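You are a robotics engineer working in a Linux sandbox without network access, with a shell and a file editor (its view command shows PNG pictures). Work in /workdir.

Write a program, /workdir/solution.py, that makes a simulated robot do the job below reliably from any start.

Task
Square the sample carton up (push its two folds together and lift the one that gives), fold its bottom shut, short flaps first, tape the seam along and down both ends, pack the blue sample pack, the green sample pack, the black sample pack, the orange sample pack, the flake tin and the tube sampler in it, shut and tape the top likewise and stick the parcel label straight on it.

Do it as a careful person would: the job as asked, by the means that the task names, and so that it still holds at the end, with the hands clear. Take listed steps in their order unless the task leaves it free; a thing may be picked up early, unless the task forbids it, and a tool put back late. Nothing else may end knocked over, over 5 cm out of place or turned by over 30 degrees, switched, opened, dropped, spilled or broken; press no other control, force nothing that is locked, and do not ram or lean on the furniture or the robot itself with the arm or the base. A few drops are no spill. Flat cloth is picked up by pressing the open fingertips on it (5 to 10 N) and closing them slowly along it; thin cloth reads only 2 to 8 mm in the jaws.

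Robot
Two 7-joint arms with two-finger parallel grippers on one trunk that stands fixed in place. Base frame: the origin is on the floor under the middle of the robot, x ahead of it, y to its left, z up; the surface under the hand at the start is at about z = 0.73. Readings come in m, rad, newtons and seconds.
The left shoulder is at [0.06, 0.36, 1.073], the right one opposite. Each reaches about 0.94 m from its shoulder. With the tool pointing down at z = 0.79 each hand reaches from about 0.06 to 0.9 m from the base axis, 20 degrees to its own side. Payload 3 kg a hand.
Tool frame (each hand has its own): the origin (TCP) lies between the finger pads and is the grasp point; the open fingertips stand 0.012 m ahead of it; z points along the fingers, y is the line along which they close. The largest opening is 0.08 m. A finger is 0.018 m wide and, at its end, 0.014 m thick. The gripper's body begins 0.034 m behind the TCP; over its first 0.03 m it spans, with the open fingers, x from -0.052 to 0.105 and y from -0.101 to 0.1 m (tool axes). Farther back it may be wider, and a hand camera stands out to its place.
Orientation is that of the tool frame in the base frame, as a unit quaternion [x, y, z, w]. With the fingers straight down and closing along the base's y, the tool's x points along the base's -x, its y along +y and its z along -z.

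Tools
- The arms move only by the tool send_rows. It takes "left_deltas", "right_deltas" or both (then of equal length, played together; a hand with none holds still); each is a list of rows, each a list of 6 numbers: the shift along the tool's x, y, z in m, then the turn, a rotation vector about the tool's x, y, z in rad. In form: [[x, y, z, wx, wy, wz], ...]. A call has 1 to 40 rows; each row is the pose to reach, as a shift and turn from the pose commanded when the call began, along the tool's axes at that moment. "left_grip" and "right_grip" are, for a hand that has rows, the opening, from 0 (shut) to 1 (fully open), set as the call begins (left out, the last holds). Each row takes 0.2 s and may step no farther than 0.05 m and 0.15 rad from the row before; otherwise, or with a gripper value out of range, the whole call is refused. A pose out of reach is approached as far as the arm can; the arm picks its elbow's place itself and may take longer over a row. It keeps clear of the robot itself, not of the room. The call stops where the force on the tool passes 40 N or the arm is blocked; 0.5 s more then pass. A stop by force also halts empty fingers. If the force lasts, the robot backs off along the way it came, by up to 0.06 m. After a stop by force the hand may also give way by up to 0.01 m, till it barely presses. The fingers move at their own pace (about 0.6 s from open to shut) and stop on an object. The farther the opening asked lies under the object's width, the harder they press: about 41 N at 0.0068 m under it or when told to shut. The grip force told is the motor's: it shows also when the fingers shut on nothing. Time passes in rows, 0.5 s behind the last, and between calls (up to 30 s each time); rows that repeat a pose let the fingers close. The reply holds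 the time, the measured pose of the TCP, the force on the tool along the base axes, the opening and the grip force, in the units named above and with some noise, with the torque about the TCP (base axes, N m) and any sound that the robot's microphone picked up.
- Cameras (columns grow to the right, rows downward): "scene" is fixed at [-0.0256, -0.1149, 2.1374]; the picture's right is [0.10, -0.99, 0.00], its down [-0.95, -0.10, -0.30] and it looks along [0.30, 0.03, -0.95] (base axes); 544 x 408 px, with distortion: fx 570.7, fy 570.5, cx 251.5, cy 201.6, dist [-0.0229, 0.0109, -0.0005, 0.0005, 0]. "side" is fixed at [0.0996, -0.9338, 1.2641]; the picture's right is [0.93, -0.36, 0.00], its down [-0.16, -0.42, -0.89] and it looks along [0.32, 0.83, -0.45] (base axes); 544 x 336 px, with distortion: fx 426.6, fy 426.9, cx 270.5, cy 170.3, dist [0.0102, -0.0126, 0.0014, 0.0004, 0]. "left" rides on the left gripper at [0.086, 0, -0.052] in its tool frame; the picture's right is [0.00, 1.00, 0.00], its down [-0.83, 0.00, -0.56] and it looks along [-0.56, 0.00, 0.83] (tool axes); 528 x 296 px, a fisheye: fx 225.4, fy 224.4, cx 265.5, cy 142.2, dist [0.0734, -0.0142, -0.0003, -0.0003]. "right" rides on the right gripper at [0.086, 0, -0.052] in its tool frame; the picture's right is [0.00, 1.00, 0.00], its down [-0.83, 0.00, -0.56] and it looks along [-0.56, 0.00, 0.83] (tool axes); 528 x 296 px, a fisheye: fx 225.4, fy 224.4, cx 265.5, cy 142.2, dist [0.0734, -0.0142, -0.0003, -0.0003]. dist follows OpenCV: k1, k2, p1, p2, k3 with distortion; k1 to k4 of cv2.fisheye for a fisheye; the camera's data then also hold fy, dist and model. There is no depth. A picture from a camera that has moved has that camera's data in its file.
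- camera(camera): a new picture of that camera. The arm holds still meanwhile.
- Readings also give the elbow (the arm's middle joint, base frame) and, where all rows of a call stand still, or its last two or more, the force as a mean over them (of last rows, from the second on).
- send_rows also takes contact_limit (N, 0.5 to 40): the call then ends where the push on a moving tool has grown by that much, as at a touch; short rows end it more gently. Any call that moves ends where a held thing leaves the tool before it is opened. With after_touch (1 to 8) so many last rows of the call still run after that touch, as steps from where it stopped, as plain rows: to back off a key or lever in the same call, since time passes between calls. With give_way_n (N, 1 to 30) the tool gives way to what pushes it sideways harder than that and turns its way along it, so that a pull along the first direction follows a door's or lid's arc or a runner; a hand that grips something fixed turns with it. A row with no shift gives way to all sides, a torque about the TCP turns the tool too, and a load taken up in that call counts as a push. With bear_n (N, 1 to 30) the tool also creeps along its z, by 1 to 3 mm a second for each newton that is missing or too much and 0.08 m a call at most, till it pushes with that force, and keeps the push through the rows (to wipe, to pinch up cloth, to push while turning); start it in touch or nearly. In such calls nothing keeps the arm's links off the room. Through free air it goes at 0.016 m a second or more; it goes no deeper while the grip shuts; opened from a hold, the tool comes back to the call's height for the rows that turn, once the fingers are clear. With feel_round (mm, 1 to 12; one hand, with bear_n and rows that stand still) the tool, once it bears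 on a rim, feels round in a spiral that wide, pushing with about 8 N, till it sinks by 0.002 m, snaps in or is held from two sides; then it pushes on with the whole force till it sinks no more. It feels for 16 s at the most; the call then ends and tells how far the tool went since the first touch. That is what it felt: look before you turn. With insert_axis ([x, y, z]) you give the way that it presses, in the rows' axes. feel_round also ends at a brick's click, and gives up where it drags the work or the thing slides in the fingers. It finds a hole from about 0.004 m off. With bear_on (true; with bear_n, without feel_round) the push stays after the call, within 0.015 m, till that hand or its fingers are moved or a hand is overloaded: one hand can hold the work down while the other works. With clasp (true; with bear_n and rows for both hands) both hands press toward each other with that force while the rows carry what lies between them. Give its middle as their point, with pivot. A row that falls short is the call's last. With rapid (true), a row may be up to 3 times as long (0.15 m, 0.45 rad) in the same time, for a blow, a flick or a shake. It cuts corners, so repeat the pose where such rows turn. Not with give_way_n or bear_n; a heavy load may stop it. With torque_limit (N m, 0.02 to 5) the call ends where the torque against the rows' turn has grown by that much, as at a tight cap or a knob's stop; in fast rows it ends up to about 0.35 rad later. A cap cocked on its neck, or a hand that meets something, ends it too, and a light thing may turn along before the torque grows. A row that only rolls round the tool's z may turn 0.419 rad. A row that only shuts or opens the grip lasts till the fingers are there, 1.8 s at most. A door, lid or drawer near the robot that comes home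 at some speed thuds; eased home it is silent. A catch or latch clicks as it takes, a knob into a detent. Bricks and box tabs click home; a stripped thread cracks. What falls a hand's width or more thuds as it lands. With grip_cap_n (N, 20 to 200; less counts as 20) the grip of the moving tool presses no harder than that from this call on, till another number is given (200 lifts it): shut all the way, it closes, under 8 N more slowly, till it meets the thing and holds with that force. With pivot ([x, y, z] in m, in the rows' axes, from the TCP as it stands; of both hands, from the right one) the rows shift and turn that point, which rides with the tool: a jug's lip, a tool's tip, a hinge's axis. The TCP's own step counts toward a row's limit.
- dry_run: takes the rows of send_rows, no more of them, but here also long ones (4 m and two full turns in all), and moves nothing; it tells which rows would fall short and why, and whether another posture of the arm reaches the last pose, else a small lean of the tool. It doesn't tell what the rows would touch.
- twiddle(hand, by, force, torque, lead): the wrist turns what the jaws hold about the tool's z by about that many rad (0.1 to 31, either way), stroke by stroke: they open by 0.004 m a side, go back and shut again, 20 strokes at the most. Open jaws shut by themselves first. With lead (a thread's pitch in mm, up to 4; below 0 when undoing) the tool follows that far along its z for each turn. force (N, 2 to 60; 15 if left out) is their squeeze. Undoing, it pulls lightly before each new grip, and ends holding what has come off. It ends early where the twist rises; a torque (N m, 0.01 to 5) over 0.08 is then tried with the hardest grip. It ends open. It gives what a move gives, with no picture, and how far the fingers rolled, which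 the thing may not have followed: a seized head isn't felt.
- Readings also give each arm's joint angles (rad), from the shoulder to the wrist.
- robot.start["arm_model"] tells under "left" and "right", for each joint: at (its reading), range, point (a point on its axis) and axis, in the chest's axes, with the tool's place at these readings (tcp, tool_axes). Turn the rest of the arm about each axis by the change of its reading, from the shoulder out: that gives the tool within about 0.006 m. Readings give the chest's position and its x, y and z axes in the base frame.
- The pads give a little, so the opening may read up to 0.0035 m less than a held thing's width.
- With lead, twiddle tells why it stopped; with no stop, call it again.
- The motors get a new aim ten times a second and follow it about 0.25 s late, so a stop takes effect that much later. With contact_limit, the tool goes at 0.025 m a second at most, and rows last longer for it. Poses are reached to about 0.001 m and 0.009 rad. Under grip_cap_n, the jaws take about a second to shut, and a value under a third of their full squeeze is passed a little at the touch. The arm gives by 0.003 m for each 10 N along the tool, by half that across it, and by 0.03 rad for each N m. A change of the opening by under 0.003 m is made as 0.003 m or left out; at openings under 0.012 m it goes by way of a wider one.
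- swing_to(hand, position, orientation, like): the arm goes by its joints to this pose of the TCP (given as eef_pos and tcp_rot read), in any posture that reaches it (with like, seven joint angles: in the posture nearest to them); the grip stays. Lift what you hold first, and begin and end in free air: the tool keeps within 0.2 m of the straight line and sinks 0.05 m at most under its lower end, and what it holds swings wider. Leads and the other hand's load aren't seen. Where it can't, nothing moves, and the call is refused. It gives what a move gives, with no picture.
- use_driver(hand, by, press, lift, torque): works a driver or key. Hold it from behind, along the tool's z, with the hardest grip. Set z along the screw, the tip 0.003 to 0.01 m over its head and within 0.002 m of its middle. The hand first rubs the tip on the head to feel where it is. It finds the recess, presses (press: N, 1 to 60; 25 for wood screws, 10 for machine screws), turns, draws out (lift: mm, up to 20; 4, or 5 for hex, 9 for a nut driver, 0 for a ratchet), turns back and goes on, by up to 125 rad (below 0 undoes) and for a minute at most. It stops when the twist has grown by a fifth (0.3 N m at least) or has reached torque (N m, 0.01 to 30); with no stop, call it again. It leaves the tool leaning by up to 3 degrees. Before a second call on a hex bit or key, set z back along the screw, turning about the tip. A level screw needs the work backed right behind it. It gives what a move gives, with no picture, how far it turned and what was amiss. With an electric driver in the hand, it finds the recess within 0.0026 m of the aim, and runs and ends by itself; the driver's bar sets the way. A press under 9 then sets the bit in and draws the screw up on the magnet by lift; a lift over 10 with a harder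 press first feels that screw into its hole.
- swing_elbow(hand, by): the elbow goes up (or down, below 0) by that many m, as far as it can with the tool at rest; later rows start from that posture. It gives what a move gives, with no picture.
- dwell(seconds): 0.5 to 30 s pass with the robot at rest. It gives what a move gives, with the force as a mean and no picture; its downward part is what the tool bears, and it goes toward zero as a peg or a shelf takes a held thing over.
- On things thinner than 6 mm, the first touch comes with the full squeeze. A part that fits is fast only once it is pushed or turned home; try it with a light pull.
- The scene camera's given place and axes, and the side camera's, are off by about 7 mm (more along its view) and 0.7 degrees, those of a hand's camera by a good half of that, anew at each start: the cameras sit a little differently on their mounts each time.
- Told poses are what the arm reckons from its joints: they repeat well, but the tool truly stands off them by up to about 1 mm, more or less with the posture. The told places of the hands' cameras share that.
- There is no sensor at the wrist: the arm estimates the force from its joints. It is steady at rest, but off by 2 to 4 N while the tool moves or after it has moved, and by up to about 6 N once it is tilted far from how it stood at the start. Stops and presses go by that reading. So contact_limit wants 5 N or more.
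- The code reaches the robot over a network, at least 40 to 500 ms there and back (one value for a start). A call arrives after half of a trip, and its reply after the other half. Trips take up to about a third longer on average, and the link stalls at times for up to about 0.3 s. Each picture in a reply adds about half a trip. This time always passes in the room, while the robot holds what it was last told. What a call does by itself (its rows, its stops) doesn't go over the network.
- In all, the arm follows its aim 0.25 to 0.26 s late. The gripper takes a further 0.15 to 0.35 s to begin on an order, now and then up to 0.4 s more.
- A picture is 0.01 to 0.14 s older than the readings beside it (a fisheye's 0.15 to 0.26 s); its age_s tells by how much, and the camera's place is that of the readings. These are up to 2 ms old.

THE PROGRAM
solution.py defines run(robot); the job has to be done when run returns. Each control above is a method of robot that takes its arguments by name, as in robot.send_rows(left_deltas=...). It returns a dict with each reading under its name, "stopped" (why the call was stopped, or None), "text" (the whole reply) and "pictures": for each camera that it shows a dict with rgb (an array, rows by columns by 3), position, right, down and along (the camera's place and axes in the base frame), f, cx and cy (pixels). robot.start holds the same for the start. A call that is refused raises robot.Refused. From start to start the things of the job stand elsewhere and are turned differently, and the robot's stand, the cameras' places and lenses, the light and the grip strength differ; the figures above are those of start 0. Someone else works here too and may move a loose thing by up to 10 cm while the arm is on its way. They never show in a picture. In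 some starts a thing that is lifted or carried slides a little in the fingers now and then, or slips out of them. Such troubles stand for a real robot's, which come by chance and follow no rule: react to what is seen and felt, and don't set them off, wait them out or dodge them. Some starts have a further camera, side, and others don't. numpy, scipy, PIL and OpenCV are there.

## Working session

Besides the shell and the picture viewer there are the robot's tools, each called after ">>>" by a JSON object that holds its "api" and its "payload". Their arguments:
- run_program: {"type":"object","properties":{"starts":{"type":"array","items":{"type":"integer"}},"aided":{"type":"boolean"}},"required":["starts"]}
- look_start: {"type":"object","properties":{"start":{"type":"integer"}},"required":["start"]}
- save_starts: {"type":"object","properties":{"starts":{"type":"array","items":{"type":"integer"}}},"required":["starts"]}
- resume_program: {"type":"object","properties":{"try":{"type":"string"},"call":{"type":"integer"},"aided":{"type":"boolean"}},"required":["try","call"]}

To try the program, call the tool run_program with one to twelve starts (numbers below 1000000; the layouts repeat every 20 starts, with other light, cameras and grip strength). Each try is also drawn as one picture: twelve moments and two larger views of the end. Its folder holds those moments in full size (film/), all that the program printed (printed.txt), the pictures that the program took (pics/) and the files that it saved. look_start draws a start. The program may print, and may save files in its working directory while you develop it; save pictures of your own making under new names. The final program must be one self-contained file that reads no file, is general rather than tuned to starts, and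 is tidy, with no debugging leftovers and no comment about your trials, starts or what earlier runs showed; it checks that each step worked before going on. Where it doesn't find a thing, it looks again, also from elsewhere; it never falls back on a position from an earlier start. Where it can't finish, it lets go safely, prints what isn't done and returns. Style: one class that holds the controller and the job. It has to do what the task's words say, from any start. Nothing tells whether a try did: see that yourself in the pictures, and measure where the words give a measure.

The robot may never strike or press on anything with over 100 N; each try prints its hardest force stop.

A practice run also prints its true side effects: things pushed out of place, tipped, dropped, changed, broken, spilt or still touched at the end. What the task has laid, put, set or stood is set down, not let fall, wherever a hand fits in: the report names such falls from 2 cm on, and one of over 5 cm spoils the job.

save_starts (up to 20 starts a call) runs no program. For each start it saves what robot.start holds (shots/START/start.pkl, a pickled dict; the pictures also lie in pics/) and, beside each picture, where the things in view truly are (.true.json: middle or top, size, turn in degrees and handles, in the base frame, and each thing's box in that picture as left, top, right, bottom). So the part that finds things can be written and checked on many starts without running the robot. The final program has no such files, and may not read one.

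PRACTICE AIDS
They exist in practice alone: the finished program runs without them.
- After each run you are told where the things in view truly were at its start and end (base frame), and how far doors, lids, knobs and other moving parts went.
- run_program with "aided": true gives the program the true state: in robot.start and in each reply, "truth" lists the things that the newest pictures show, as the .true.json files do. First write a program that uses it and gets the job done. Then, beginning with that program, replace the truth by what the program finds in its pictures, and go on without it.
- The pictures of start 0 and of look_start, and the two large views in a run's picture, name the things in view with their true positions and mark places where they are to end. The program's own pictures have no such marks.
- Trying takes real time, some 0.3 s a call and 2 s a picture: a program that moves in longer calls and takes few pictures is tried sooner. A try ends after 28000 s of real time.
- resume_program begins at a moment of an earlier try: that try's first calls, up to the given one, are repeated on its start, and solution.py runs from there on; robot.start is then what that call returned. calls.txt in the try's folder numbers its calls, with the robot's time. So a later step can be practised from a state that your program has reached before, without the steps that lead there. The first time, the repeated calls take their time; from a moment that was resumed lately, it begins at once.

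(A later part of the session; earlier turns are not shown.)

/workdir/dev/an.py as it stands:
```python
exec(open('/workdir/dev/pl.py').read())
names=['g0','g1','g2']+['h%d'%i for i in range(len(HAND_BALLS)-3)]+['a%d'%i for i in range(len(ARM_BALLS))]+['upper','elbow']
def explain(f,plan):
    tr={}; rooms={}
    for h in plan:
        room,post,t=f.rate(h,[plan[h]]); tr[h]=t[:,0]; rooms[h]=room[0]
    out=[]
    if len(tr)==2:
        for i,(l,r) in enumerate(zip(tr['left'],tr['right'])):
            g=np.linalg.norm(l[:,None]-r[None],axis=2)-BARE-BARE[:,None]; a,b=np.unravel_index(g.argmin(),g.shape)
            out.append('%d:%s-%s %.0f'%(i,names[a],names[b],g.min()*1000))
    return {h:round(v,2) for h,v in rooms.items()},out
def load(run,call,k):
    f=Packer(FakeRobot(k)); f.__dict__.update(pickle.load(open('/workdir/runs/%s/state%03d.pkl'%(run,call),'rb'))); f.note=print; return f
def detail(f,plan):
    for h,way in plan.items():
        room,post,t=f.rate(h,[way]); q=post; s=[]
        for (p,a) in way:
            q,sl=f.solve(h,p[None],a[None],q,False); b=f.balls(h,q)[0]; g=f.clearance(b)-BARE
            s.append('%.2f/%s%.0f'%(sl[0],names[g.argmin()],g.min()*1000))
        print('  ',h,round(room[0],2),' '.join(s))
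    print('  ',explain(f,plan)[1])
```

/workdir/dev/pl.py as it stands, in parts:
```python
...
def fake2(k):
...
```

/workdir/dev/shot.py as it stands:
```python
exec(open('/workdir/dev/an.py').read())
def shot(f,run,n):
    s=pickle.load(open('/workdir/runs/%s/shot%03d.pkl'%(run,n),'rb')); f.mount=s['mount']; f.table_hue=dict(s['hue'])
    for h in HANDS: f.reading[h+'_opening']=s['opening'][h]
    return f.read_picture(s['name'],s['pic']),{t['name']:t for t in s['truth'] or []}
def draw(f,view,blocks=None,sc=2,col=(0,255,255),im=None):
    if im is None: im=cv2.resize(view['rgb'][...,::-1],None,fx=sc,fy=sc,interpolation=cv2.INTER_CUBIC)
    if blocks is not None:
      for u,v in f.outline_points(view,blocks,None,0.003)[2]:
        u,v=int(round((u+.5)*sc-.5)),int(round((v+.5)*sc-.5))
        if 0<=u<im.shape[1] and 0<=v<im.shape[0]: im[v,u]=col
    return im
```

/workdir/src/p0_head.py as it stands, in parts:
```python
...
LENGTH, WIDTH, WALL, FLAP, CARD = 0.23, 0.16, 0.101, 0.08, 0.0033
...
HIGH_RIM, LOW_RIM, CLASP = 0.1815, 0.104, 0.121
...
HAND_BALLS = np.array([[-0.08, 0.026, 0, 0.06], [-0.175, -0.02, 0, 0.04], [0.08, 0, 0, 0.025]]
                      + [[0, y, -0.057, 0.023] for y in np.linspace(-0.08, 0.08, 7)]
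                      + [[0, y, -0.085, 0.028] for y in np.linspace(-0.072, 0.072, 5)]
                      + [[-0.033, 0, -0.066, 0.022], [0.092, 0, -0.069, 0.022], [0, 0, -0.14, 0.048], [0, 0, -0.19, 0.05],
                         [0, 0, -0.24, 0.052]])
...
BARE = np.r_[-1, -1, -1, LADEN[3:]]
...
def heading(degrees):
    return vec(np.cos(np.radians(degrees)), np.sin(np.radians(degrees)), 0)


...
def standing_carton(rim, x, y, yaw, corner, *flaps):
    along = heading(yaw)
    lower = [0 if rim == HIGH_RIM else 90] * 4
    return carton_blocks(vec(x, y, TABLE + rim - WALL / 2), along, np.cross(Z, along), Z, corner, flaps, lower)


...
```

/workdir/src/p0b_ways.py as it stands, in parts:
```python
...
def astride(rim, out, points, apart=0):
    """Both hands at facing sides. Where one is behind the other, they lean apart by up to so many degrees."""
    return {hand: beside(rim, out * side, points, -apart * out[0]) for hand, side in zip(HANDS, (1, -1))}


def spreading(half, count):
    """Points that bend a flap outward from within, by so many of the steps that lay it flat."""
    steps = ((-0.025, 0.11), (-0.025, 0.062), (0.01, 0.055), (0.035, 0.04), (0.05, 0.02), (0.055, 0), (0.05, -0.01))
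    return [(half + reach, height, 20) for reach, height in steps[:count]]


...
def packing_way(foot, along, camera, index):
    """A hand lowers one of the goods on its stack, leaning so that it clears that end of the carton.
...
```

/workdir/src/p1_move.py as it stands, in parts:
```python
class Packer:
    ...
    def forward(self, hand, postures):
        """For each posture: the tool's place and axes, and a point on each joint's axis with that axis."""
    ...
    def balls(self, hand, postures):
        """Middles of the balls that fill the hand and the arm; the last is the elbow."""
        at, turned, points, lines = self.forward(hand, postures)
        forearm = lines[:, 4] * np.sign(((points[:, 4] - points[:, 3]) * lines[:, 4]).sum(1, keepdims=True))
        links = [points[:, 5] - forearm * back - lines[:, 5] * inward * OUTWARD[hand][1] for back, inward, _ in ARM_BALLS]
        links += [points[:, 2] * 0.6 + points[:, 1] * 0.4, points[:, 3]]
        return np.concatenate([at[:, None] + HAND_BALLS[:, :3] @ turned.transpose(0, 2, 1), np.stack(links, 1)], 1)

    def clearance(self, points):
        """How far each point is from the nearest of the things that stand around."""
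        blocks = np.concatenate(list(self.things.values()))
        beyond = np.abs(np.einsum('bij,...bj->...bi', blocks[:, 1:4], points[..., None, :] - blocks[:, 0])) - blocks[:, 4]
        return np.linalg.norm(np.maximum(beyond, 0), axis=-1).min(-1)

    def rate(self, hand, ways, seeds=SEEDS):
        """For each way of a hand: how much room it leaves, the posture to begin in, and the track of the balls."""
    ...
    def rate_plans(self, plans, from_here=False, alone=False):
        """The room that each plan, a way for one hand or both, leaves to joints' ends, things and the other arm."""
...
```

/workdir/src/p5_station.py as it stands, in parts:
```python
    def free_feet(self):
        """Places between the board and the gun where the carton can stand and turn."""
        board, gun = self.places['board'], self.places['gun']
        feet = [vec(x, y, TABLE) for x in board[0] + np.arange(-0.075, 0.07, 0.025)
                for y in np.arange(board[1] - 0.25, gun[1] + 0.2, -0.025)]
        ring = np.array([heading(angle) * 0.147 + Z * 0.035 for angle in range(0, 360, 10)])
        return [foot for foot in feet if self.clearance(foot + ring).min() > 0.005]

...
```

View /workdir/runs/067_start6/film.png

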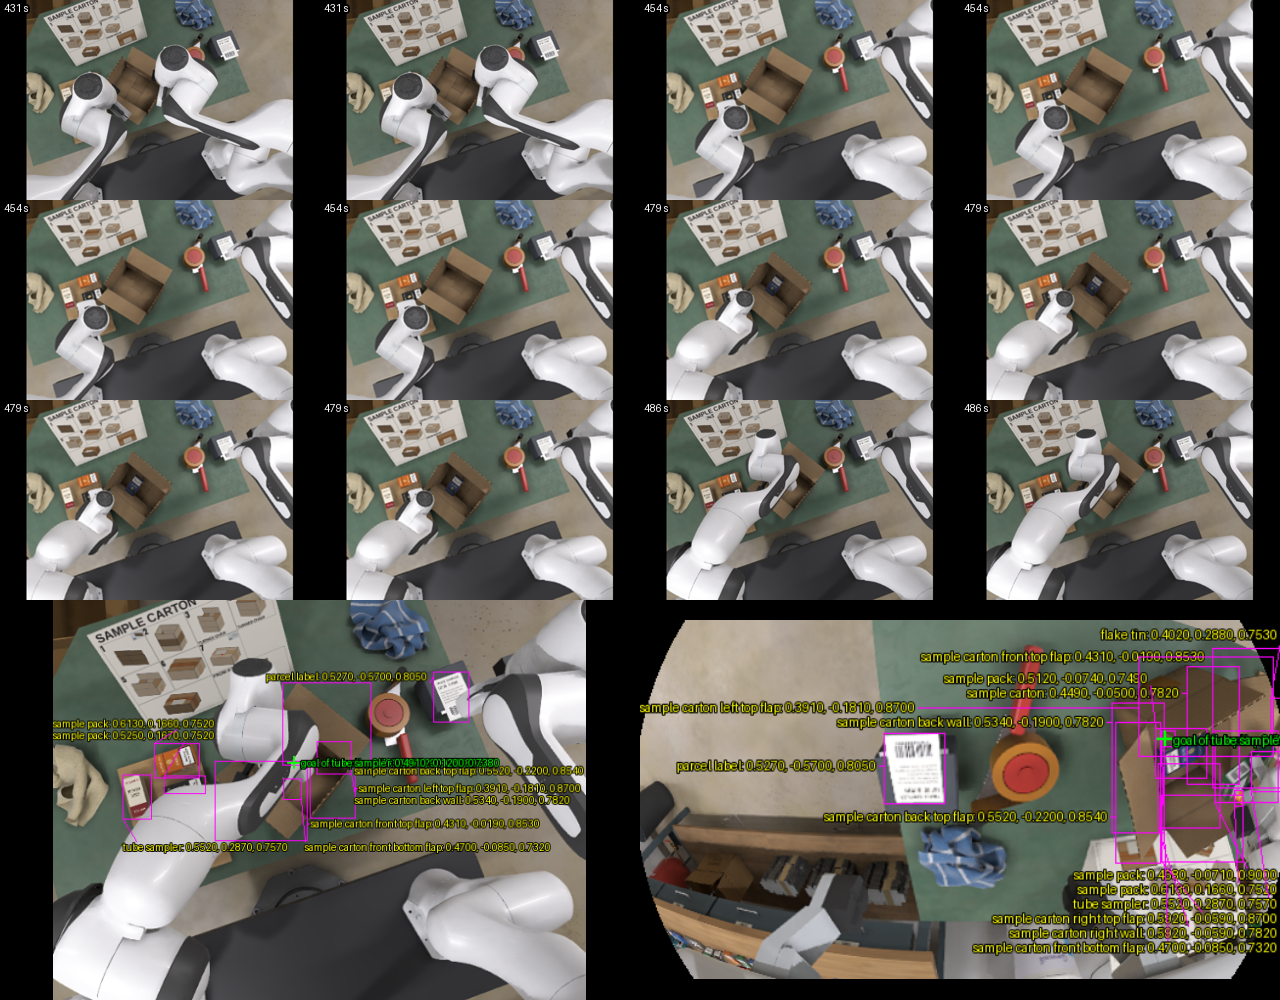

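```bash
cd /workdir && cat > dev/x2.py <<'E'
exec(open('dev/shot.py').read())
import glob
f=load('064_start6',178,6)
recs=[]
with open('runs/067_start6/ik.pkl','rb') as g:
    while True:
        try: recs.append(pickle.load(g))
        except EOFError: break
for h,q0,aim,d,q in recs:
    at,_,pts,_=f.forward(h,q[None]); b=f.balls(h,q[None])[0]; g=f.clearance(b)-BARE
    if h=='left' and at[0,2]<0.85: print(at[0],q,names[g.argmin()],g.min(),'wrist',pts[0,5],'elbow',pts[0,3]); 
print(f.places)
ns=[int(x[-7:-4]) for x in sorted(glob.glob('runs/067_start6/shot*.pkl'))]; print(ns)
ims=[draw(f,shot(f,'067_start6',n)[0],None,sc=1) for n in ns[2:6]]
cv2.imwrite('v/a.png',np.vstack([np.hstack(ims[i:i+2]) for i in (0,2)]))
E
python3 dev/x2.py
```

```text
[0.35  0.166 0.795] [ 0.962  0.197 -0.302  2.707 -0.461  0.506 -0.49 ] h12 0.05357367348319556 wrist [0.309 0.169 1.016] elbow [0.16  0.26  1.368]
[0.35  0.166 0.763] [ 0.955  0.314 -0.295  2.681 -0.471  0.415 -0.463] h12 0.02207082112815443 wrist [0.311 0.17  0.985] elbow [0.179 0.233 1.349]
[0.35  0.167 0.763] [ 0.955  0.314 -0.297  2.683 -0.471  0.415 -0.463] h12 0.02171467646151474 wrist [0.311 0.171 0.985] elbow [0.179 0.233 1.349]
[0.35  0.167 0.763] [ 0.955  0.314 -0.297  2.683 -0.471  0.415 -0.463] h12 0.02171467646151474 wrist [0.311 0.171 0.985] elbow [0.179 0.233 1.349]
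[0.35  0.167 0.763] [ 0.955  0.314 -0.297  2.683 -0.471  0.415 -0.463] h12 0.02171467646151474 wrist [0.311 0.171 0.985] elbow [0.179 0.233 1.349]
[ 0.499 -0.049  0.83 ] [ 1.019  0.684 -0.183  1.717 -0.321  1.126  0.244] h0 0.09356532086487462 wrist [ 0.436 -0.086  1.043] elbow [0.21  0.144 1.267]
[ 0.51  -0.044  0.775] [ 0.993  0.798 -0.18   1.682 -0.325  1.037  0.26 ] h0 0.0380854911112189 wrist [ 0.447 -0.079  0.988] elbow [0.227 0.131 1.236]
[ 0.51  -0.044  0.775] [ 0.993  0.799 -0.18   1.679 -0.325  1.042  0.26 ] h0 0.03829399700007425 wrist [ 0.448 -0.08   0.988] elbow [0.227 0.131 1.235]
[0.436 0.165 0.795] [ 0.826  0.323 -0.271  2.491 -0.393  0.567 -0.653] h12 0.05404201813741786 wrist [0.384 0.159 1.014] elbow [0.195 0.246 1.347]
[0.438 0.165 0.764] [ 0.817  0.421 -0.264  2.464 -0.398  0.499 -0.632] h12 0.022378879148672128 wrist [0.387 0.16  0.983] elbow [0.214 0.228 1.329]
[0.437 0.165 0.764] [ 0.817  0.419 -0.264  2.468 -0.4    0.496 -0.632] h12 0.02244230213015922 wrist [0.386 0.161 0.983] elbow [0.214 0.228 1.329]
[0.436 0.166 0.763] [ 0.815  0.419 -0.264  2.47  -0.4    0.494 -0.632] h12 0.022080572430123215 wrist [0.385 0.162 0.982] elbow [0.214 0.228 1.329]
[0.437 0.165 0.764] [ 0.82   0.419 -0.267  2.468 -0.405  0.496 -0.623] h12 0.02251681300931977 wrist [0.386 0.161 0.983] elbow [0.213 0.228 1.329]
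{'board': array([ 0.481,  0.212, -0.002]), 'gun': array([ 0.544, -0.399, -7.654]), 'label': array([ 0.519, -0.57 ,  0.821]), 'leaflet': array([ 0.731, -0.002,  4.027])}
[183, 185, 194, 200, 202, 211]
```

View /workdir/v/a.png

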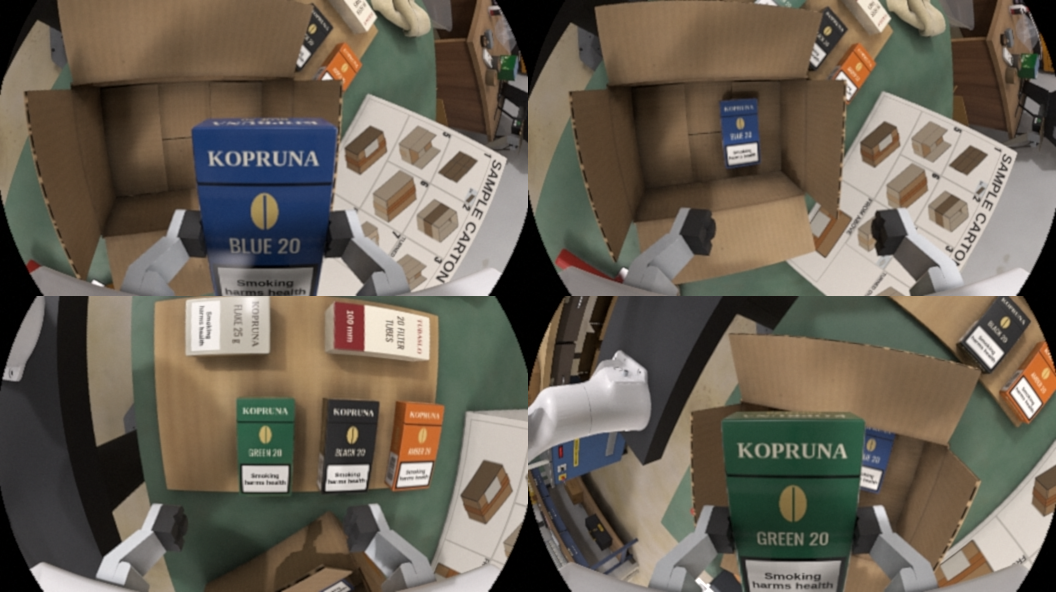

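```bash
cd /workdir && cat dev/an7.py && cat > dev/an10.py <<'E'
exec(open('/workdir/dev/an.py').read())
for k in (0,2,4,5,6,8,9,13,17):
    f=fake2(k); f.note=lambda *a:None; b=f.places['board']
    feet=[foot for foot in f.free_feet() if foot[1]<b[1]-0.315]
    print(k,len(feet),b)
    for foot in (feet[0],feet[len(feet)//2],feet[-1]):
      for yaw in (0,15):
        al=heading(yaw); ac=np.cross(Z,al); row=[]
        for side in (1,-1):
            for index in (0,1):
                room,post,t=f.rate('left',[packing_way(foot,al,ac*side,index)])
                n=len(HAND_BALLS); row.append('%.1f/%.3f'%(room[0],(t[-1,0,n:,2]-BARE[n:]).min()))
        rim=foot+Z*LOW_RIM
        sp=[f.rate_plans([astride(rim,d*s,spreading(h,7)[1::2]) for s in (1,-1)],alone=True)[0].max() for d,h in ((ac,WIDTH/2),(al,LENGTH/2))]
        print('   ',foot[:2],yaw,row,np.round(sp,1))
E
python3 dev/an10.py
```

```text
exec(open('/workdir/dev/an.py').read())
import sys
for k in map(int,sys.argv[1:]):
    f=fake2(k); print('=',k,end=' '); t=time.time()
    lying=f.lying.copy(); lying[:2]+=heading(lying[2])[:2]*0.05; lying[3]=90
    st=f.choose_station(lying)
    def build(foot, azimuth, quarter): return turn_over_plan(foot, heading(azimuth), *(vec(LENGTH, WIDTH) / 2 + CARD)[::-1 if quarter else 1])
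    feet = sorted(f.free_feet(), key=lambda foot: np.linalg.norm(foot[:2] - st[:2]))
    f.rank(lambda *clasp: {hand: way[::3] for hand, way in build(*clasp).items()}, product(feet, (90, 80, 100), (0, 90)), enough=0.45)
    sys.stdout.flush()
0 18 [ 0.384  0.244 -1.   ]
    [ 0.309 -0.081] 0 ['1.0/0.899', '1.0/0.929', '1.0/0.886', '-2.0/0.914'] [-2.  1.]
    [ 0.309 -0.081] 15 ['1.0/0.904', '1.0/0.924', '1.0/0.878', '-2.0/0.914'] [0.3 1. ]
    [ 0.384 -0.081] 0 ['1.0/0.891', '1.0/0.930', '1.0/0.869', '0.1/0.917'] [0.6 0.3]
    [ 0.384 -0.081] 15 ['1.0/0.896', '1.0/0.927', '1.0/0.875', '-2.0/0.914'] [1.  0.2]
    [ 0.434 -0.131] 0 ['1.0/0.881', '1.0/0.930', '1.0/0.848', '0.3/0.869'] [ 0.9 -0.4]
    [ 0.434 -0.131] 15 ['1.0/0.888', '1.0/0.928', '1.0/0.858', '0.8/0.866'] [ 1.  -0.4]
2 15 [0.396 0.251 2.   ]
    [ 0.321 -0.074] 0 ['1.0/0.899', '1.0/0.929', '1.0/0.881', '0.1/0.914'] [-2.  1.]
    [ 0.321 -0.074] 15 ['1.0/0.903', '1.0/0.925', '1.0/0.878', '-2.0/0.914'] [0.5 1. ]
    [ 0.371 -0.099] 0 ['1.0/0.891', '1.0/0.930', '1.0/0.871', '0.1/0.868'] [ 0.4 -0.2]
    [ 0.371 -0.099] 15 ['1.0/0.897', '1.0/0.927', '1.0/0.873', '-2.0/0.913'] [0.8 0.3]
    [ 0.446 -0.099] 0 ['1.0/0.882', '1.0/0.929', '1.0/0.849', '0.3/0.917'] [ 1.  -0.4]
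    [ 0.446 -0.099] 15 ['1.0/0.889', '1.0/0.929', '1.0/0.862', '0.6/0.866'] [ 1.  -0.4]
4 12 [0.437 0.252 3.   ]
    [ 0.362 -0.073] 0 ['1.0/0.894', '1.0/0.930', '1.0/0.884', '0.1/0.916'] [0.4 1. ]
    [ 0.362 -0.073] 15 ['1.0/0.899', '1.0/0.927', '1.0/0.880', '-2.0/0.915'] [0.8 1. ]
    [ 0.437 -0.073] 0 ['1.0/0.885', '1.0/0.929', '1.0/0.853', '0.3/0.918'] [0.9 0.4]
    [ 0.437 -0.073] 15 ['1.0/0.891', '1.0/0.929', '1.0/0.868', '0.5/0.867'] [1.  0.6]
    [ 0.487 -0.098] 0 ['1.0/0.876', '1.0/0.928', '1.0/0.883', '0.4/0.918'] [ 1.  -0.4]
    [ 0.487 -0.098] 15 ['1.0/0.884', '1.0/0.929', '1.0/0.853', '0.6/0.867'] [ 1.  -0.4]
5 23 [0.379 0.211 2.   ]
    [ 0.304 -0.114] 0 ['1.0/0.897', '1.0/0.928', '1.0/0.883', '-2.0/0.913'] [-1.9  1. ]
    [ 0.304 -0.114] 15 ['1.0/0.903', '1.0/0.924', '1.0/0.878', '-2.0/0.914'] [0.4 1. ]
    [ 0.354 -0.189] 0 ['1.0/0.886', '1.0/0.929', '1.0/0.854', '0.6/0.867'] [0.1 1. ]
    [ 0.354 -0.189] 15 ['1.0/0.893', '1.0/0.926', '1.0/0.861', '1.0/0.864'] [0.5 0.9]
    [ 0.429 -0.164] 0 ['1.0/0.880', '1.0/0.931', '1.0/0.844', '0.4/0.869'] [ 0.9 -0.4]
    [ 0.429 -0.164] 15 ['1.0/0.885', '1.0/0.928', '1.0/0.854', '0.9/0.866'] [ 1.  -0.4]
6 24 [0.482 0.212 0.   ]
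    [ 0.407 -0.113] 0 ['1.0/0.886', '1.0/0.931', '1.0/0.857', '0.3/0.869'] [0.7 0.5]
    [ 0.407 -0.113] 15 ['1.0/0.892', '1.0/0.928', '1.0/0.866', '0.7/0.866'] [1.  0.7]
    [ 0.482 -0.113] 0 ['1.0/0.876', '1.0/0.928', '1.0/0.876', '0.4/0.917'] [1.  0.2]
    [ 0.482 -0.113] 15 ['1.0/0.884', '1.0/0.930', '1.0/0.852', '0.6/0.867'] [1.  0.5]
    [ 0.532 -0.188] 0 ['0.9/0.864', '-2.0/0.928', '1.0/0.824', '0.2/0.913'] [ 1.  -0.4]
    [ 0.532 -0.188] 15 ['0.7/0.873', '-2.0/0.909', '1.0/0.832', '0.6/0.869'] [ 1.  -0.4]
8 24 [ 0.381  0.272 -1.   ]
    [ 0.306 -0.053] 0 ['1.0/0.901', '1.0/0.929', '1.0/0.890', '0.4/0.914'] [-2.  1.]
    [ 0.306 -0.053] 15 ['1.0/0.906', '1.0/0.924', '1.0/0.891', '-2.0/0.915'] [0.4 1. ]
    [ 0.381 -0.053] 0 ['1.0/0.894', '1.0/0.931', '1.0/0.890', '0.2/0.917'] [0.3 1. ]
    [ 0.381 -0.053] 15 ['1.0/0.898', '1.0/0.928', '1.0/0.870', '0.1/0.855'] [0.9 0.3]
    [ 0.431 -0.128] 0 ['1.0/0.882', '1.0/0.930', '1.0/0.850', '0.3/0.869'] [0.9 0.1]
    [ 0.431 -0.128] 15 ['1.0/0.889', '1.0/0.928', '1.0/0.859', '0.7/0.866'] [ 1.  -0.1]
9 18 [0.648 0.304 1.   ]
    [ 0.573 -0.021] 0 ['1.0/0.869', '1.0/0.922', '1.0/0.871', '0.8/0.920'] [ 0.9 -2. ]
    [ 0.573 -0.021] 15 ['1.0/0.875', '1.0/0.929', '1.0/0.842', '0.3/0.917'] [ 1. -2.]
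    [ 0.648 -0.021] 0 ['1.0/0.860', '0.7/0.919', '1.0/0.861', '0.8/0.918'] [ 1. -2.]
    [ 0.648 -0.021] 15 ['1.0/0.868', '-2.0/0.927', '1.0/0.856', '0.3/0.915'] [ 1. -2.]
    [ 0.698 -0.071] 0 ['0.5/0.849', '-2.0/0.923', '1.0/0.853', '0.4/0.914'] [ 1. -2.]
    [ 0.698 -0.071] 15 ['-0.3/0.852', '-2.0/0.932', '0.8/0.821', '-2.0/0.910'] [ 1. -2.]
13 27 [ 0.5    0.372 -2.   ]
    [0.425 0.047] 0 ['1.0/0.897', '1.0/0.928', '0.5/0.918', '0.9/0.918'] [0.3 0.5]
    [0.425 0.047] 15 ['1.0/0.898', '1.0/0.929', '1.0/0.895', '0.4/0.866'] [0.3 1. ]
    [ 0.475 -0.028] 0 ['1.0/0.883', '1.0/0.927', '1.0/0.901', '0.6/0.920'] [0.5 0.2]
    [ 0.475 -0.028] 15 ['1.0/0.889', '1.0/0.930', '1.0/0.868', '0.3/0.868'] [1.  0.5]
    [ 0.55  -0.028] 0 ['1.0/0.871', '1.0/0.924', '1.0/0.877', '0.8/0.920'] [ 0.9 -2. ]
    [ 0.55  -0.028] 15 ['1.0/0.878', '1.0/0.930', '1.0/0.848', '0.3/0.869'] [ 1.  -0.4]
17 18 [0.638 0.312 2.   ]
    [ 0.563 -0.013] 0 ['1.0/0.871', '1.0/0.923', '1.0/0.873', '0.8/0.920'] [ 0.6 -2. ]
    [ 0.563 -0.013] 15 ['1.0/0.878', '1.0/0.929', '1.0/0.845', '0.3/0.917'] [1.  0.5]
    [ 0.638 -0.013] 0 ['1.0/0.861', '1.0/0.919', '1.0/0.862', '0.9/0.919'] [ 0.9 -2. ]
    [ 0.638 -0.013] 15 ['1.0/0.869', '0.8/0.927', '1.0/0.858', '0.4/0.915'] [ 1. -2.]
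    [ 0.688 -0.063] 0 ['0.7/0.851', '-2.0/0.922', '1.0/0.854', '0.5/0.915'] [ 1. -2.]
    [ 0.688 -0.063] 15 ['0.3/0.858', '-2.0/0.907', '0.9/0.822', '0.1/0.911'] [ 1. -2.]
```

```bash
cd /workdir && cat > dev/an10.py <<'E'
exec(open('/workdir/dev/an.py').read())
f=load('064_start6',178,6); n=len(HAND_BALLS)-3
q=np.array([0.993,0.798,-0.18,1.682,-0.325,1.037,0.26]); f.things={'c':standing_carton(LOW_RIM,0.483,-0.062,39,90,-60,0,-60,0)}
b=f.balls('left',q[None])[0]; print([(names[i],round(g*1000)) for i,g in enumerate(f.clearance(b)-BARE)][3:])
for k in (0,5,6,9,13,17):
    f=fake2(k); f.note=lambda *a:None; b=f.places['board']; T=dict(f.things)
    feet=[foot for foot in f.free_feet() if abs(foot[1]-b[1]+0.35)<0.01]
    print(k,len(feet),b)
    for foot in (feet[0],feet[len(feet)//2],feet[-1]):
      for yaw in (15,30,45,60):
        al=heading(yaw); ac=np.cross(Z,al); row=[]; C=standing_carton(LOW_RIM,*foot[:2],yaw,90,-60,-60,-60,-60)
        for end in (1,-1):
          for index in (0,1):
            r=[]
            for side in (1,-1):
                f.things=T; room,post,t=f.rate('left',[packing_way(foot,al*end,ac*side,index)])
                f.things={'c':C}; g=(f.clearance(t[-1,0,n:])-BARE[n:]).min()
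                r.append('%4.1f/%3.0f'%(room[0],g*1000))
            row.append(' '.join(r))
        rim=foot+Z*LOW_RIM; f.things=T
        sp=[f.rate_plans([astride(rim,d*s,spreading(h,7)[1::2]) for s in (1,-1)],alone=True)[0].max() for d,h in ((ac,WIDTH/2),(al,LENGTH/2))]
        print('   ',foot[:2],yaw,' | '.join(row),np.round(sp,1))
E
python3 dev/an10.py
```

```text
[('h0', 30), ('h1', 35), ('h2', 35), ('h3', 35), ('h4', 36), ('h5', 33), ('h6', 8), ('h7', 20), ('h8', 21), ('h9', 23), ('h10', 29), ('h11', 21), ('h12', 2), ('h13', 11), ('h14', 21), ('h15', 30), ('h16', 38), ('a0', 47), ('a1', -14), ('a2', 55), ('a3', 111), ('a4', 168), ('a5', 248), ('upper', 384), ('elbow', 311)]
0 6 [ 0.384  0.244 -1.   ]
    [ 0.309 -0.106] 15  1.0/ 17  1.0/  2 |  1.0/ 19 -2.0/ 19 |  1.0/ 17 -2.0/ 17 |  1.0/ 19  1.0/  1 [0.4 1. ]
    [ 0.309 -0.106] 30  1.0/ 17  1.0/  7 |  1.0/ 19 -2.0/ 19 |  1.0/ 17 -2.0/ 17 |  1.0/ 19  1.0/  6 [0.6 1. ]
    [ 0.309 -0.106] 45  1.0/ 17  1.0/ 14 |  1.0/ 19  0.8/ -8 |  1.0/ 17  0.4/-10 |  1.0/ 19  1.0/ 13 [ 0.9 -2. ]
    [ 0.309 -0.106] 60  1.0/ 17  1.0/ 17 |  1.0/ 19  0.6/-18 |  1.0/ 17  0.4/-13 |  1.0/ 19  1.0/ 19 [ 0.9 -1.3]
    [ 0.384 -0.106] 15  1.0/ 17  1.0/ -1 |  1.0/ 19  0.3/ -8 |  1.0/ 17  0.3/ -9 |  1.0/ 19  1.0/ -3 [1.  0.5]
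    [ 0.384 -0.106] 30  1.0/ 17  1.0/  2 |  1.0/ 19 -2.0/ 19 |  1.0/ 17 -2.0/ 17 |  1.0/ 19  1.0/  0 [0.9 0.5]
    [ 0.384 -0.106] 45  1.0/ 17  1.0/  6 |  1.0/ 19  0.9/-12 |  1.0/ 17  0.6/-12 |  1.0/ 19  1.0/  5 [1.  0.3]
    [ 0.384 -0.106] 60  1.0/ 17  1.0/ 12 |  1.0/ 19  1.0/-22 |  1.0/ 17  0.9/-21 |  1.0/ 19  1.0/ 11 [1.  0.2]
    [ 0.434 -0.106] 15  1.0/ 17  1.0/ -7 |  1.0/ 19  0.7/ -8 |  1.0/ 17  0.6/ -9 |  1.0/ 19  1.0/ -9 [ 1.  -0.4]
    [ 0.434 -0.106] 30  1.0/ 17  1.0/ -3 |  1.0/ 19  0.8/ -9 |  1.0/ 17  0.7/-11 |  1.0/ 19  1.0/ -5 [ 1.  -0.3]
    [ 0.434 -0.106] 45  1.0/ 17  1.0/  1 |  1.0/ 19  1.0/-16 |  1.0/ 17  1.0/-16 |  1.0/ 19  1.0/ -1 [1.  0.5]
    [ 0.434 -0.106] 60  1.0/ 17  1.0/  6 |  1.0/ 19  1.0/-23 |  1.0/ 17  1.0/-27 |  1.0/ 19  1.0/  4 [1.  0.3]
5 6 [0.379 0.211 2.   ]
    [ 0.304 -0.139] 15  1.0/ 17  1.0/ -0 |  1.0/ 19 -2.0/ 19 |  1.0/ 17 -2.0/ 17 |  1.0/ 19  1.0/ -1 [0.1 0.2]
    [ 0.304 -0.139] 30  1.0/ 17  1.0/  6 |  1.0/ 19  0.2/ -8 |  1.0/ 17 -2.0/ 17 |  1.0/ 19  1.0/  4 [0.4 0.3]
    [ 0.304 -0.139] 45  1.0/ 17  1.0/ 11 |  1.0/ 19  1.0/-13 |  1.0/ 17  0.9/-11 |  1.0/ 19  1.0/ 10 [0.7 0.2]
    [ 0.304 -0.139] 60  1.0/ 17  1.0/ 17 |  1.0/ 19  0.9/-23 |  1.0/ 17  0.7/-29 |  1.0/ 19  1.0/ 16 [ 1.  -1.8]
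    [ 0.379 -0.139] 15  1.0/ 17  1.0/ -5 |  1.0/ 19  0.9/ -9 |  1.0/ 17  0.8/-10 |  1.0/ 19  1.0/ -7 [0.8 0.3]
    [ 0.379 -0.139] 30  1.0/ 17  1.0/ -1 |  1.0/ 19  0.7/-10 |  1.0/ 17  0.6/-11 |  1.0/ 19  1.0/ -3 [1.  0.7]
    [ 0.379 -0.139] 45  1.0/ 17  1.0/  4 |  1.0/ 19  1.0/-20 |  1.0/ 17  1.0/-12 |  1.0/ 19  1.0/  2 [1.  0.4]
    [ 0.379 -0.139] 60  1.0/ 17  1.0/ 10 |  1.0/ 19  1.0/-22 |  1.0/ 17  1.0/-29 |  1.0/ 19  1.0/  9 [1.  0.2]
    [ 0.429 -0.139] 15  1.0/ 17  1.0/-10 |  1.0/ 19  0.8/ -8 |  1.0/ 17  0.7/ -9 |  1.0/ 19  1.0/-12 [ 1.  -0.4]
    [ 0.429 -0.139] 30  1.0/ 17  1.0/ -6 |  1.0/ 19  1.0/-10 |  1.0/ 17  1.0/-12 |  1.0/ 19  1.0/ -8 [ 1.  -0.4]
    [ 0.429 -0.139] 45  1.0/ 17  1.0/ -2 |  1.0/ 19  1.0/-17 |  1.0/ 17  1.0/-12 |  1.0/ 19  1.0/ -4 [1.  0.6]
    [ 0.429 -0.139] 60  1.0/ 17  1.0/  3 |  1.0/ 19  1.0/-21 |  1.0/ 17  1.0/-29 |  1.0/ 19  1.0/  2 [1.  0.3]
6 6 [0.482 0.212 0.   ]
    [ 0.407 -0.138] 15  1.0/ 17  1.0/ -7 |  1.0/ 19  0.8/ -8 |  1.0/ 17  0.8/-10 |  1.0/ 19  1.0/ -9 [1.  0.9]
    [ 0.407 -0.138] 30  1.0/ 17  1.0/ -4 |  1.0/ 19  1.0/-11 |  1.0/ 17  1.0/-12 |  1.0/ 19  1.0/ -6 [1.  0.8]
    [ 0.407 -0.138] 45  1.0/ 17  1.0/  1 |  1.0/ 19  1.0/-17 |  1.0/ 17  1.0/-20 |  1.0/ 19  1.0/ -1 [1.  0.5]
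    [ 0.407 -0.138] 60  1.0/ 17  1.0/  6 |  1.0/ 19  1.0/-20 |  1.0/ 17  1.0/-29 |  1.0/ 19  1.0/  5 [1.  0.2]
    [ 0.482 -0.138] 15  1.0/ 17  1.0/-17 |  1.0/ 19  0.7/ -7 |  1.0/ 17  0.6/ -8 |  1.0/ 19  1.0/-19 [1.  0.5]
    [ 0.482 -0.138] 30  1.0/ 17  1.0/-11 |  1.0/ 19  1.0/ -9 |  1.0/ 17  1.0/-11 |  1.0/ 19  1.0/-16 [1. 1.]
    [ 0.482 -0.138] 45  1.0/ 17  1.0/ -6 |  1.0/ 19  1.0/-13 |  1.0/ 17  1.0/-14 |  1.0/ 19  1.0/ -7 [1.  0.7]
    [ 0.482 -0.138] 60  1.0/ 17  1.0/ -1 |  1.0/ 19  1.0/-23 |  1.0/ 17  1.0/-27 |  1.0/ 19  1.0/ -2 [1.  0.4]
    [ 0.532 -0.138] 15  1.0/ 17  1.0/-26 |  0.8/ 19  0.6/ -5 |  0.7/ 17  0.5/ -7 |  1.0/ 19  1.0/-28 [ 1.  -0.4]
    [ 0.532 -0.138] 30  1.0/ 17  1.0/-17 |  0.9/ 19  1.0/ -9 |  0.8/ 17  1.0/-10 |  1.0/ 19  1.0/-24 [ 1.  -0.1]
    [ 0.532 -0.138] 45  0.9/ 17  1.0/-11 |  1.0/ 19  1.0/-12 |  0.9/ 17  1.0/-13 |  0.9/ 19  1.0/-12 [1.  0.6]
    [ 0.532 -0.138] 60  0.8/ 17  1.0/ -6 |  1.0/ 19  1.0/-19 |  1.0/ 17  1.0/-25 |  0.9/ 19  1.0/ -6 [0.8 0.9]
9 6 [0.648 0.304 1.   ]
    [ 0.573 -0.046] 15  1.0/ 17  1.0/-24 |  1.0/ 19  0.3/ -4 |  1.0/ 17  0.3/ -5 |  1.0/ 19  1.0/-28 [ 1. -2.]
    [ 0.573 -0.046] 30  1.0/ 17  1.0/-20 |  1.0/ 19  0.8/ -8 |  1.0/ 17  0.7/ -9 |  1.0/ 19  1.0/-23 [1.  0.9]
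    [ 0.573 -0.046] 45  1.0/ 17  1.0/-11 |  1.0/ 19  1.0/-10 |  1.0/ 17  1.0/-11 |  1.0/ 19  1.0/-16 [1. 1.]
    [ 0.573 -0.046] 60  1.0/ 17  1.0/ -6 |  1.0/ 19  1.0/-14 |  1.0/ 17  1.0/-12 |  1.0/ 19  1.0/ -7 [1. 1.]
    [ 0.648 -0.046] 15  1.0/ 11  1.0/-44 | -2.0/ 19  0.2/ 19 | -2.0/ 21  0.2/ 17 |  1.0/ 19  0.9/-43 [ 1. -2.]
    [ 0.648 -0.046] 30  0.8/ 17  1.0/-36 | -2.0/ 19  0.6/ -5 | -2.0/ 21  0.6/ -7 |  0.8/ 19  1.0/-36 [ 1. -2.]
    [ 0.648 -0.046] 45  0.6/ 17  1.0/-21 | -2.0/ 19  1.0/ -8 | -2.0/ 17  1.0/-10 |  0.6/ 19  1.0/-27 [1.  0.7]
    [ 0.648 -0.046] 60 -0.6/ 17  1.0/-14 |  0.5/ 19  1.0/-13 |  0.5/ 17  1.0/-13 |  0.3/ 19  1.0/-14 [0.7 1. ]
    [ 0.698 -0.046] 15  0.4/ -1  0.8/  3 | -2.0/ 40  0.1/ 19 | -2.0/ 43 -2.0/ 17 |  0.3/  8  0.8/ 14 [ 1. -2.]
    [ 0.698 -0.046] 30 -2.0/  7  1.0/-45 | -2.0/ 51  0.5/ -4 | -2.0/ 53  0.4/ -4 | -2.0/ 15  1.0/-42 [ 1. -2.]
    [ 0.698 -0.046] 45 -2.0/ 21  1.0/-34 | -2.0/ 50  1.0/ -7 | -2.0/ 52  0.9/ -8 | -2.0/ 33  1.0/-33 [ 0.4 -2. ]
    [ 0.698 -0.046] 60 -2.0/ 41  1.0/-20 | -2.0/ 39  1.0/-12 | -2.0/ 38  1.0/-13 | -2.0/ 44  1.0/-19 [-2.  1.]
13 6 [ 0.5    0.372 -2.   ]
    [0.425 0.022] 15  1.0/ 17  1.0/ 16 |  1.0/ 19  0.5/ -9 |  1.0/ 17  0.4/-10 |  1.0/ 19  1.0/ 19 [0.4 1. ]
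    [0.425 0.022] 30  1.0/ 17  1.0/ 14 |  1.0/ 19 -2.0/ 19 |  1.0/ 17  0.3/-15 |  1.0/ 19  1.0/ 16 [0.6 0.5]
    [0.425 0.022] 45  1.0/ 17  1.0/ 10 |  1.0/ 19 -2.0/ 19 |  1.0/ 17 -2.0/ 17 |  1.0/ 19  1.0/  8 [0.4 0.2]
    [0.425 0.022] 60  1.0/ 17  1.0/ 16 |  1.0/ 19 -2.0/ 19 |  1.0/ 17 -2.0/ 17 |  1.0/ 19  1.0/ 15 [0.4 0.6]
    [0.5   0.022] 15  1.0/ 17  1.0/ 17 |  1.0/ 19  0.2/ 19 |  1.0/ 17  0.2/ 17 |  1.0/ 19  1.0/ 19 [ 0.6 -0.2]
    [0.5   0.022] 30  1.0/ 17  1.0/  3 |  1.0/ 19 -2.0/ 19 |  1.0/ 17  0.6/-14 |  1.0/ 19  1.0/  2 [1.  0.8]
    [0.5   0.022] 45  1.0/ 17  1.0/  4 |  1.0/ 19 -2.0/ 19 |  1.0/ 17 -2.0/ 17 |  1.0/ 19  1.0/  2 [0.9 0.8]
    [0.5   0.022] 60  1.0/ 17  1.0/  7 |  1.0/ 19  0.3/ -8 |  1.0/ 17 -2.0/ 17 |  1.0/ 19  1.0/  5 [0.9 1. ]
    [0.55  0.022] 15  1.0/ 17  1.0/-15 |  1.0/ 19  0.3/ 19 |  1.0/ 17  0.3/ 17 |  1.0/ 19  1.0/-19 [ 1.  -0.4]
    [0.55  0.022] 30  1.0/ 17  1.0/ -1 |  1.0/ 19  0.6/ -7 |  1.0/ 17  0.5/ -9 |  1.0/ 19  1.0/ -7 [ 1.  -0.4]
    [0.55  0.022] 45  1.0/ 17  1.0/ -3 |  1.0/ 19  0.8/ -9 |  1.0/ 17  0.7/-10 |  1.0/ 19  1.0/ -6 [1.  0.7]
    [0.55  0.022] 60  1.0/ 17  1.0/ -1 |  1.0/ 19  1.0/-12 |  1.0/ 17  1.0/-14 |  1.0/ 19  1.0/ -2 [-0.1  1. ]
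17 6 [0.638 0.312 2.   ]
    [ 0.563 -0.038] 15  1.0/ 17  1.0/-21 |  1.0/ 19  0.3/ -4 |  1.0/ 17  0.3/ -5 |  1.0/ 19  1.0/-25 [ 1. -2.]
    [ 0.563 -0.038] 30  1.0/ 17  1.0/-17 |  1.0/ 19  0.8/ -8 |  1.0/ 17  0.7/ -9 |  1.0/ 19  1.0/-21 [1.  0.9]
    [ 0.563 -0.038] 45  1.0/ 17  1.0/ -9 |  1.0/ 19  1.0/-10 |  1.0/ 17  1.0/-11 |  1.0/ 19  1.0/-10 [1. 1.]
    [ 0.563 -0.038] 60  1.0/ 17  1.0/ -4 |  1.0/ 19  1.0/-10 |  1.0/ 17  1.0/-11 |  1.0/ 19  1.0/ -5 [1. 1.]
    [ 0.638 -0.038] 15  1.0/ 14  1.0/-41 | -2.0/ 19  0.3/ 19 | -2.0/ 17  0.2/ 17 |  1.0/ 19  1.0/-41 [ 1. -2.]
    [ 0.638 -0.038] 30  1.0/ 17  1.0/-33 | -2.0/ 19  0.6/ -6 | -2.0/ 17  0.6/ -7 |  1.0/ 19  1.0/-34 [ 1. -2.]
    [ 0.638 -0.038] 45  0.8/ 17  1.0/-19 |  0.6/ 19  1.0/ -9 |  0.5/ 17  1.0/-11 |  0.8/ 19  1.0/-20 [1. 1.]
    [ 0.638 -0.038] 60  0.6/ 17  1.0/-13 |  0.7/ 19  1.0/-10 |  0.7/ 17  1.0/-11 |  0.6/ 19  1.0/-13 [0.9 1. ]
    [ 0.688 -0.038] 15  0.7/  2  0.9/  3 | -2.0/ 37  0.2/ 19 | -2.0/ 40  0.1/ 17 |  0.6/ 10  0.8/ 14 [ 1. -2.]
    [ 0.688 -0.038] 30  0.3/ 12  1.0/-42 | -2.0/ 42  0.5/ -4 | -2.0/ 44  0.4/ -5 |  0.2/ 19  1.0/-41 [ 1. -2.]
    [ 0.688 -0.038] 45 -2.0/ 20  1.0/-27 | -2.0/ 39  1.0/ -7 | -2.0/ 42  0.9/ -9 | -2.0/ 28  1.0/-32 [ 0.7 -2. ]
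    [ 0.688 -0.038] 60 -2.0/ 33  1.0/-19 | -2.0/ 31  1.0/-11 | -2.0/ 31  1.0/-10 | -2.0/ 33  1.0/-18 [-2.  1.]
```

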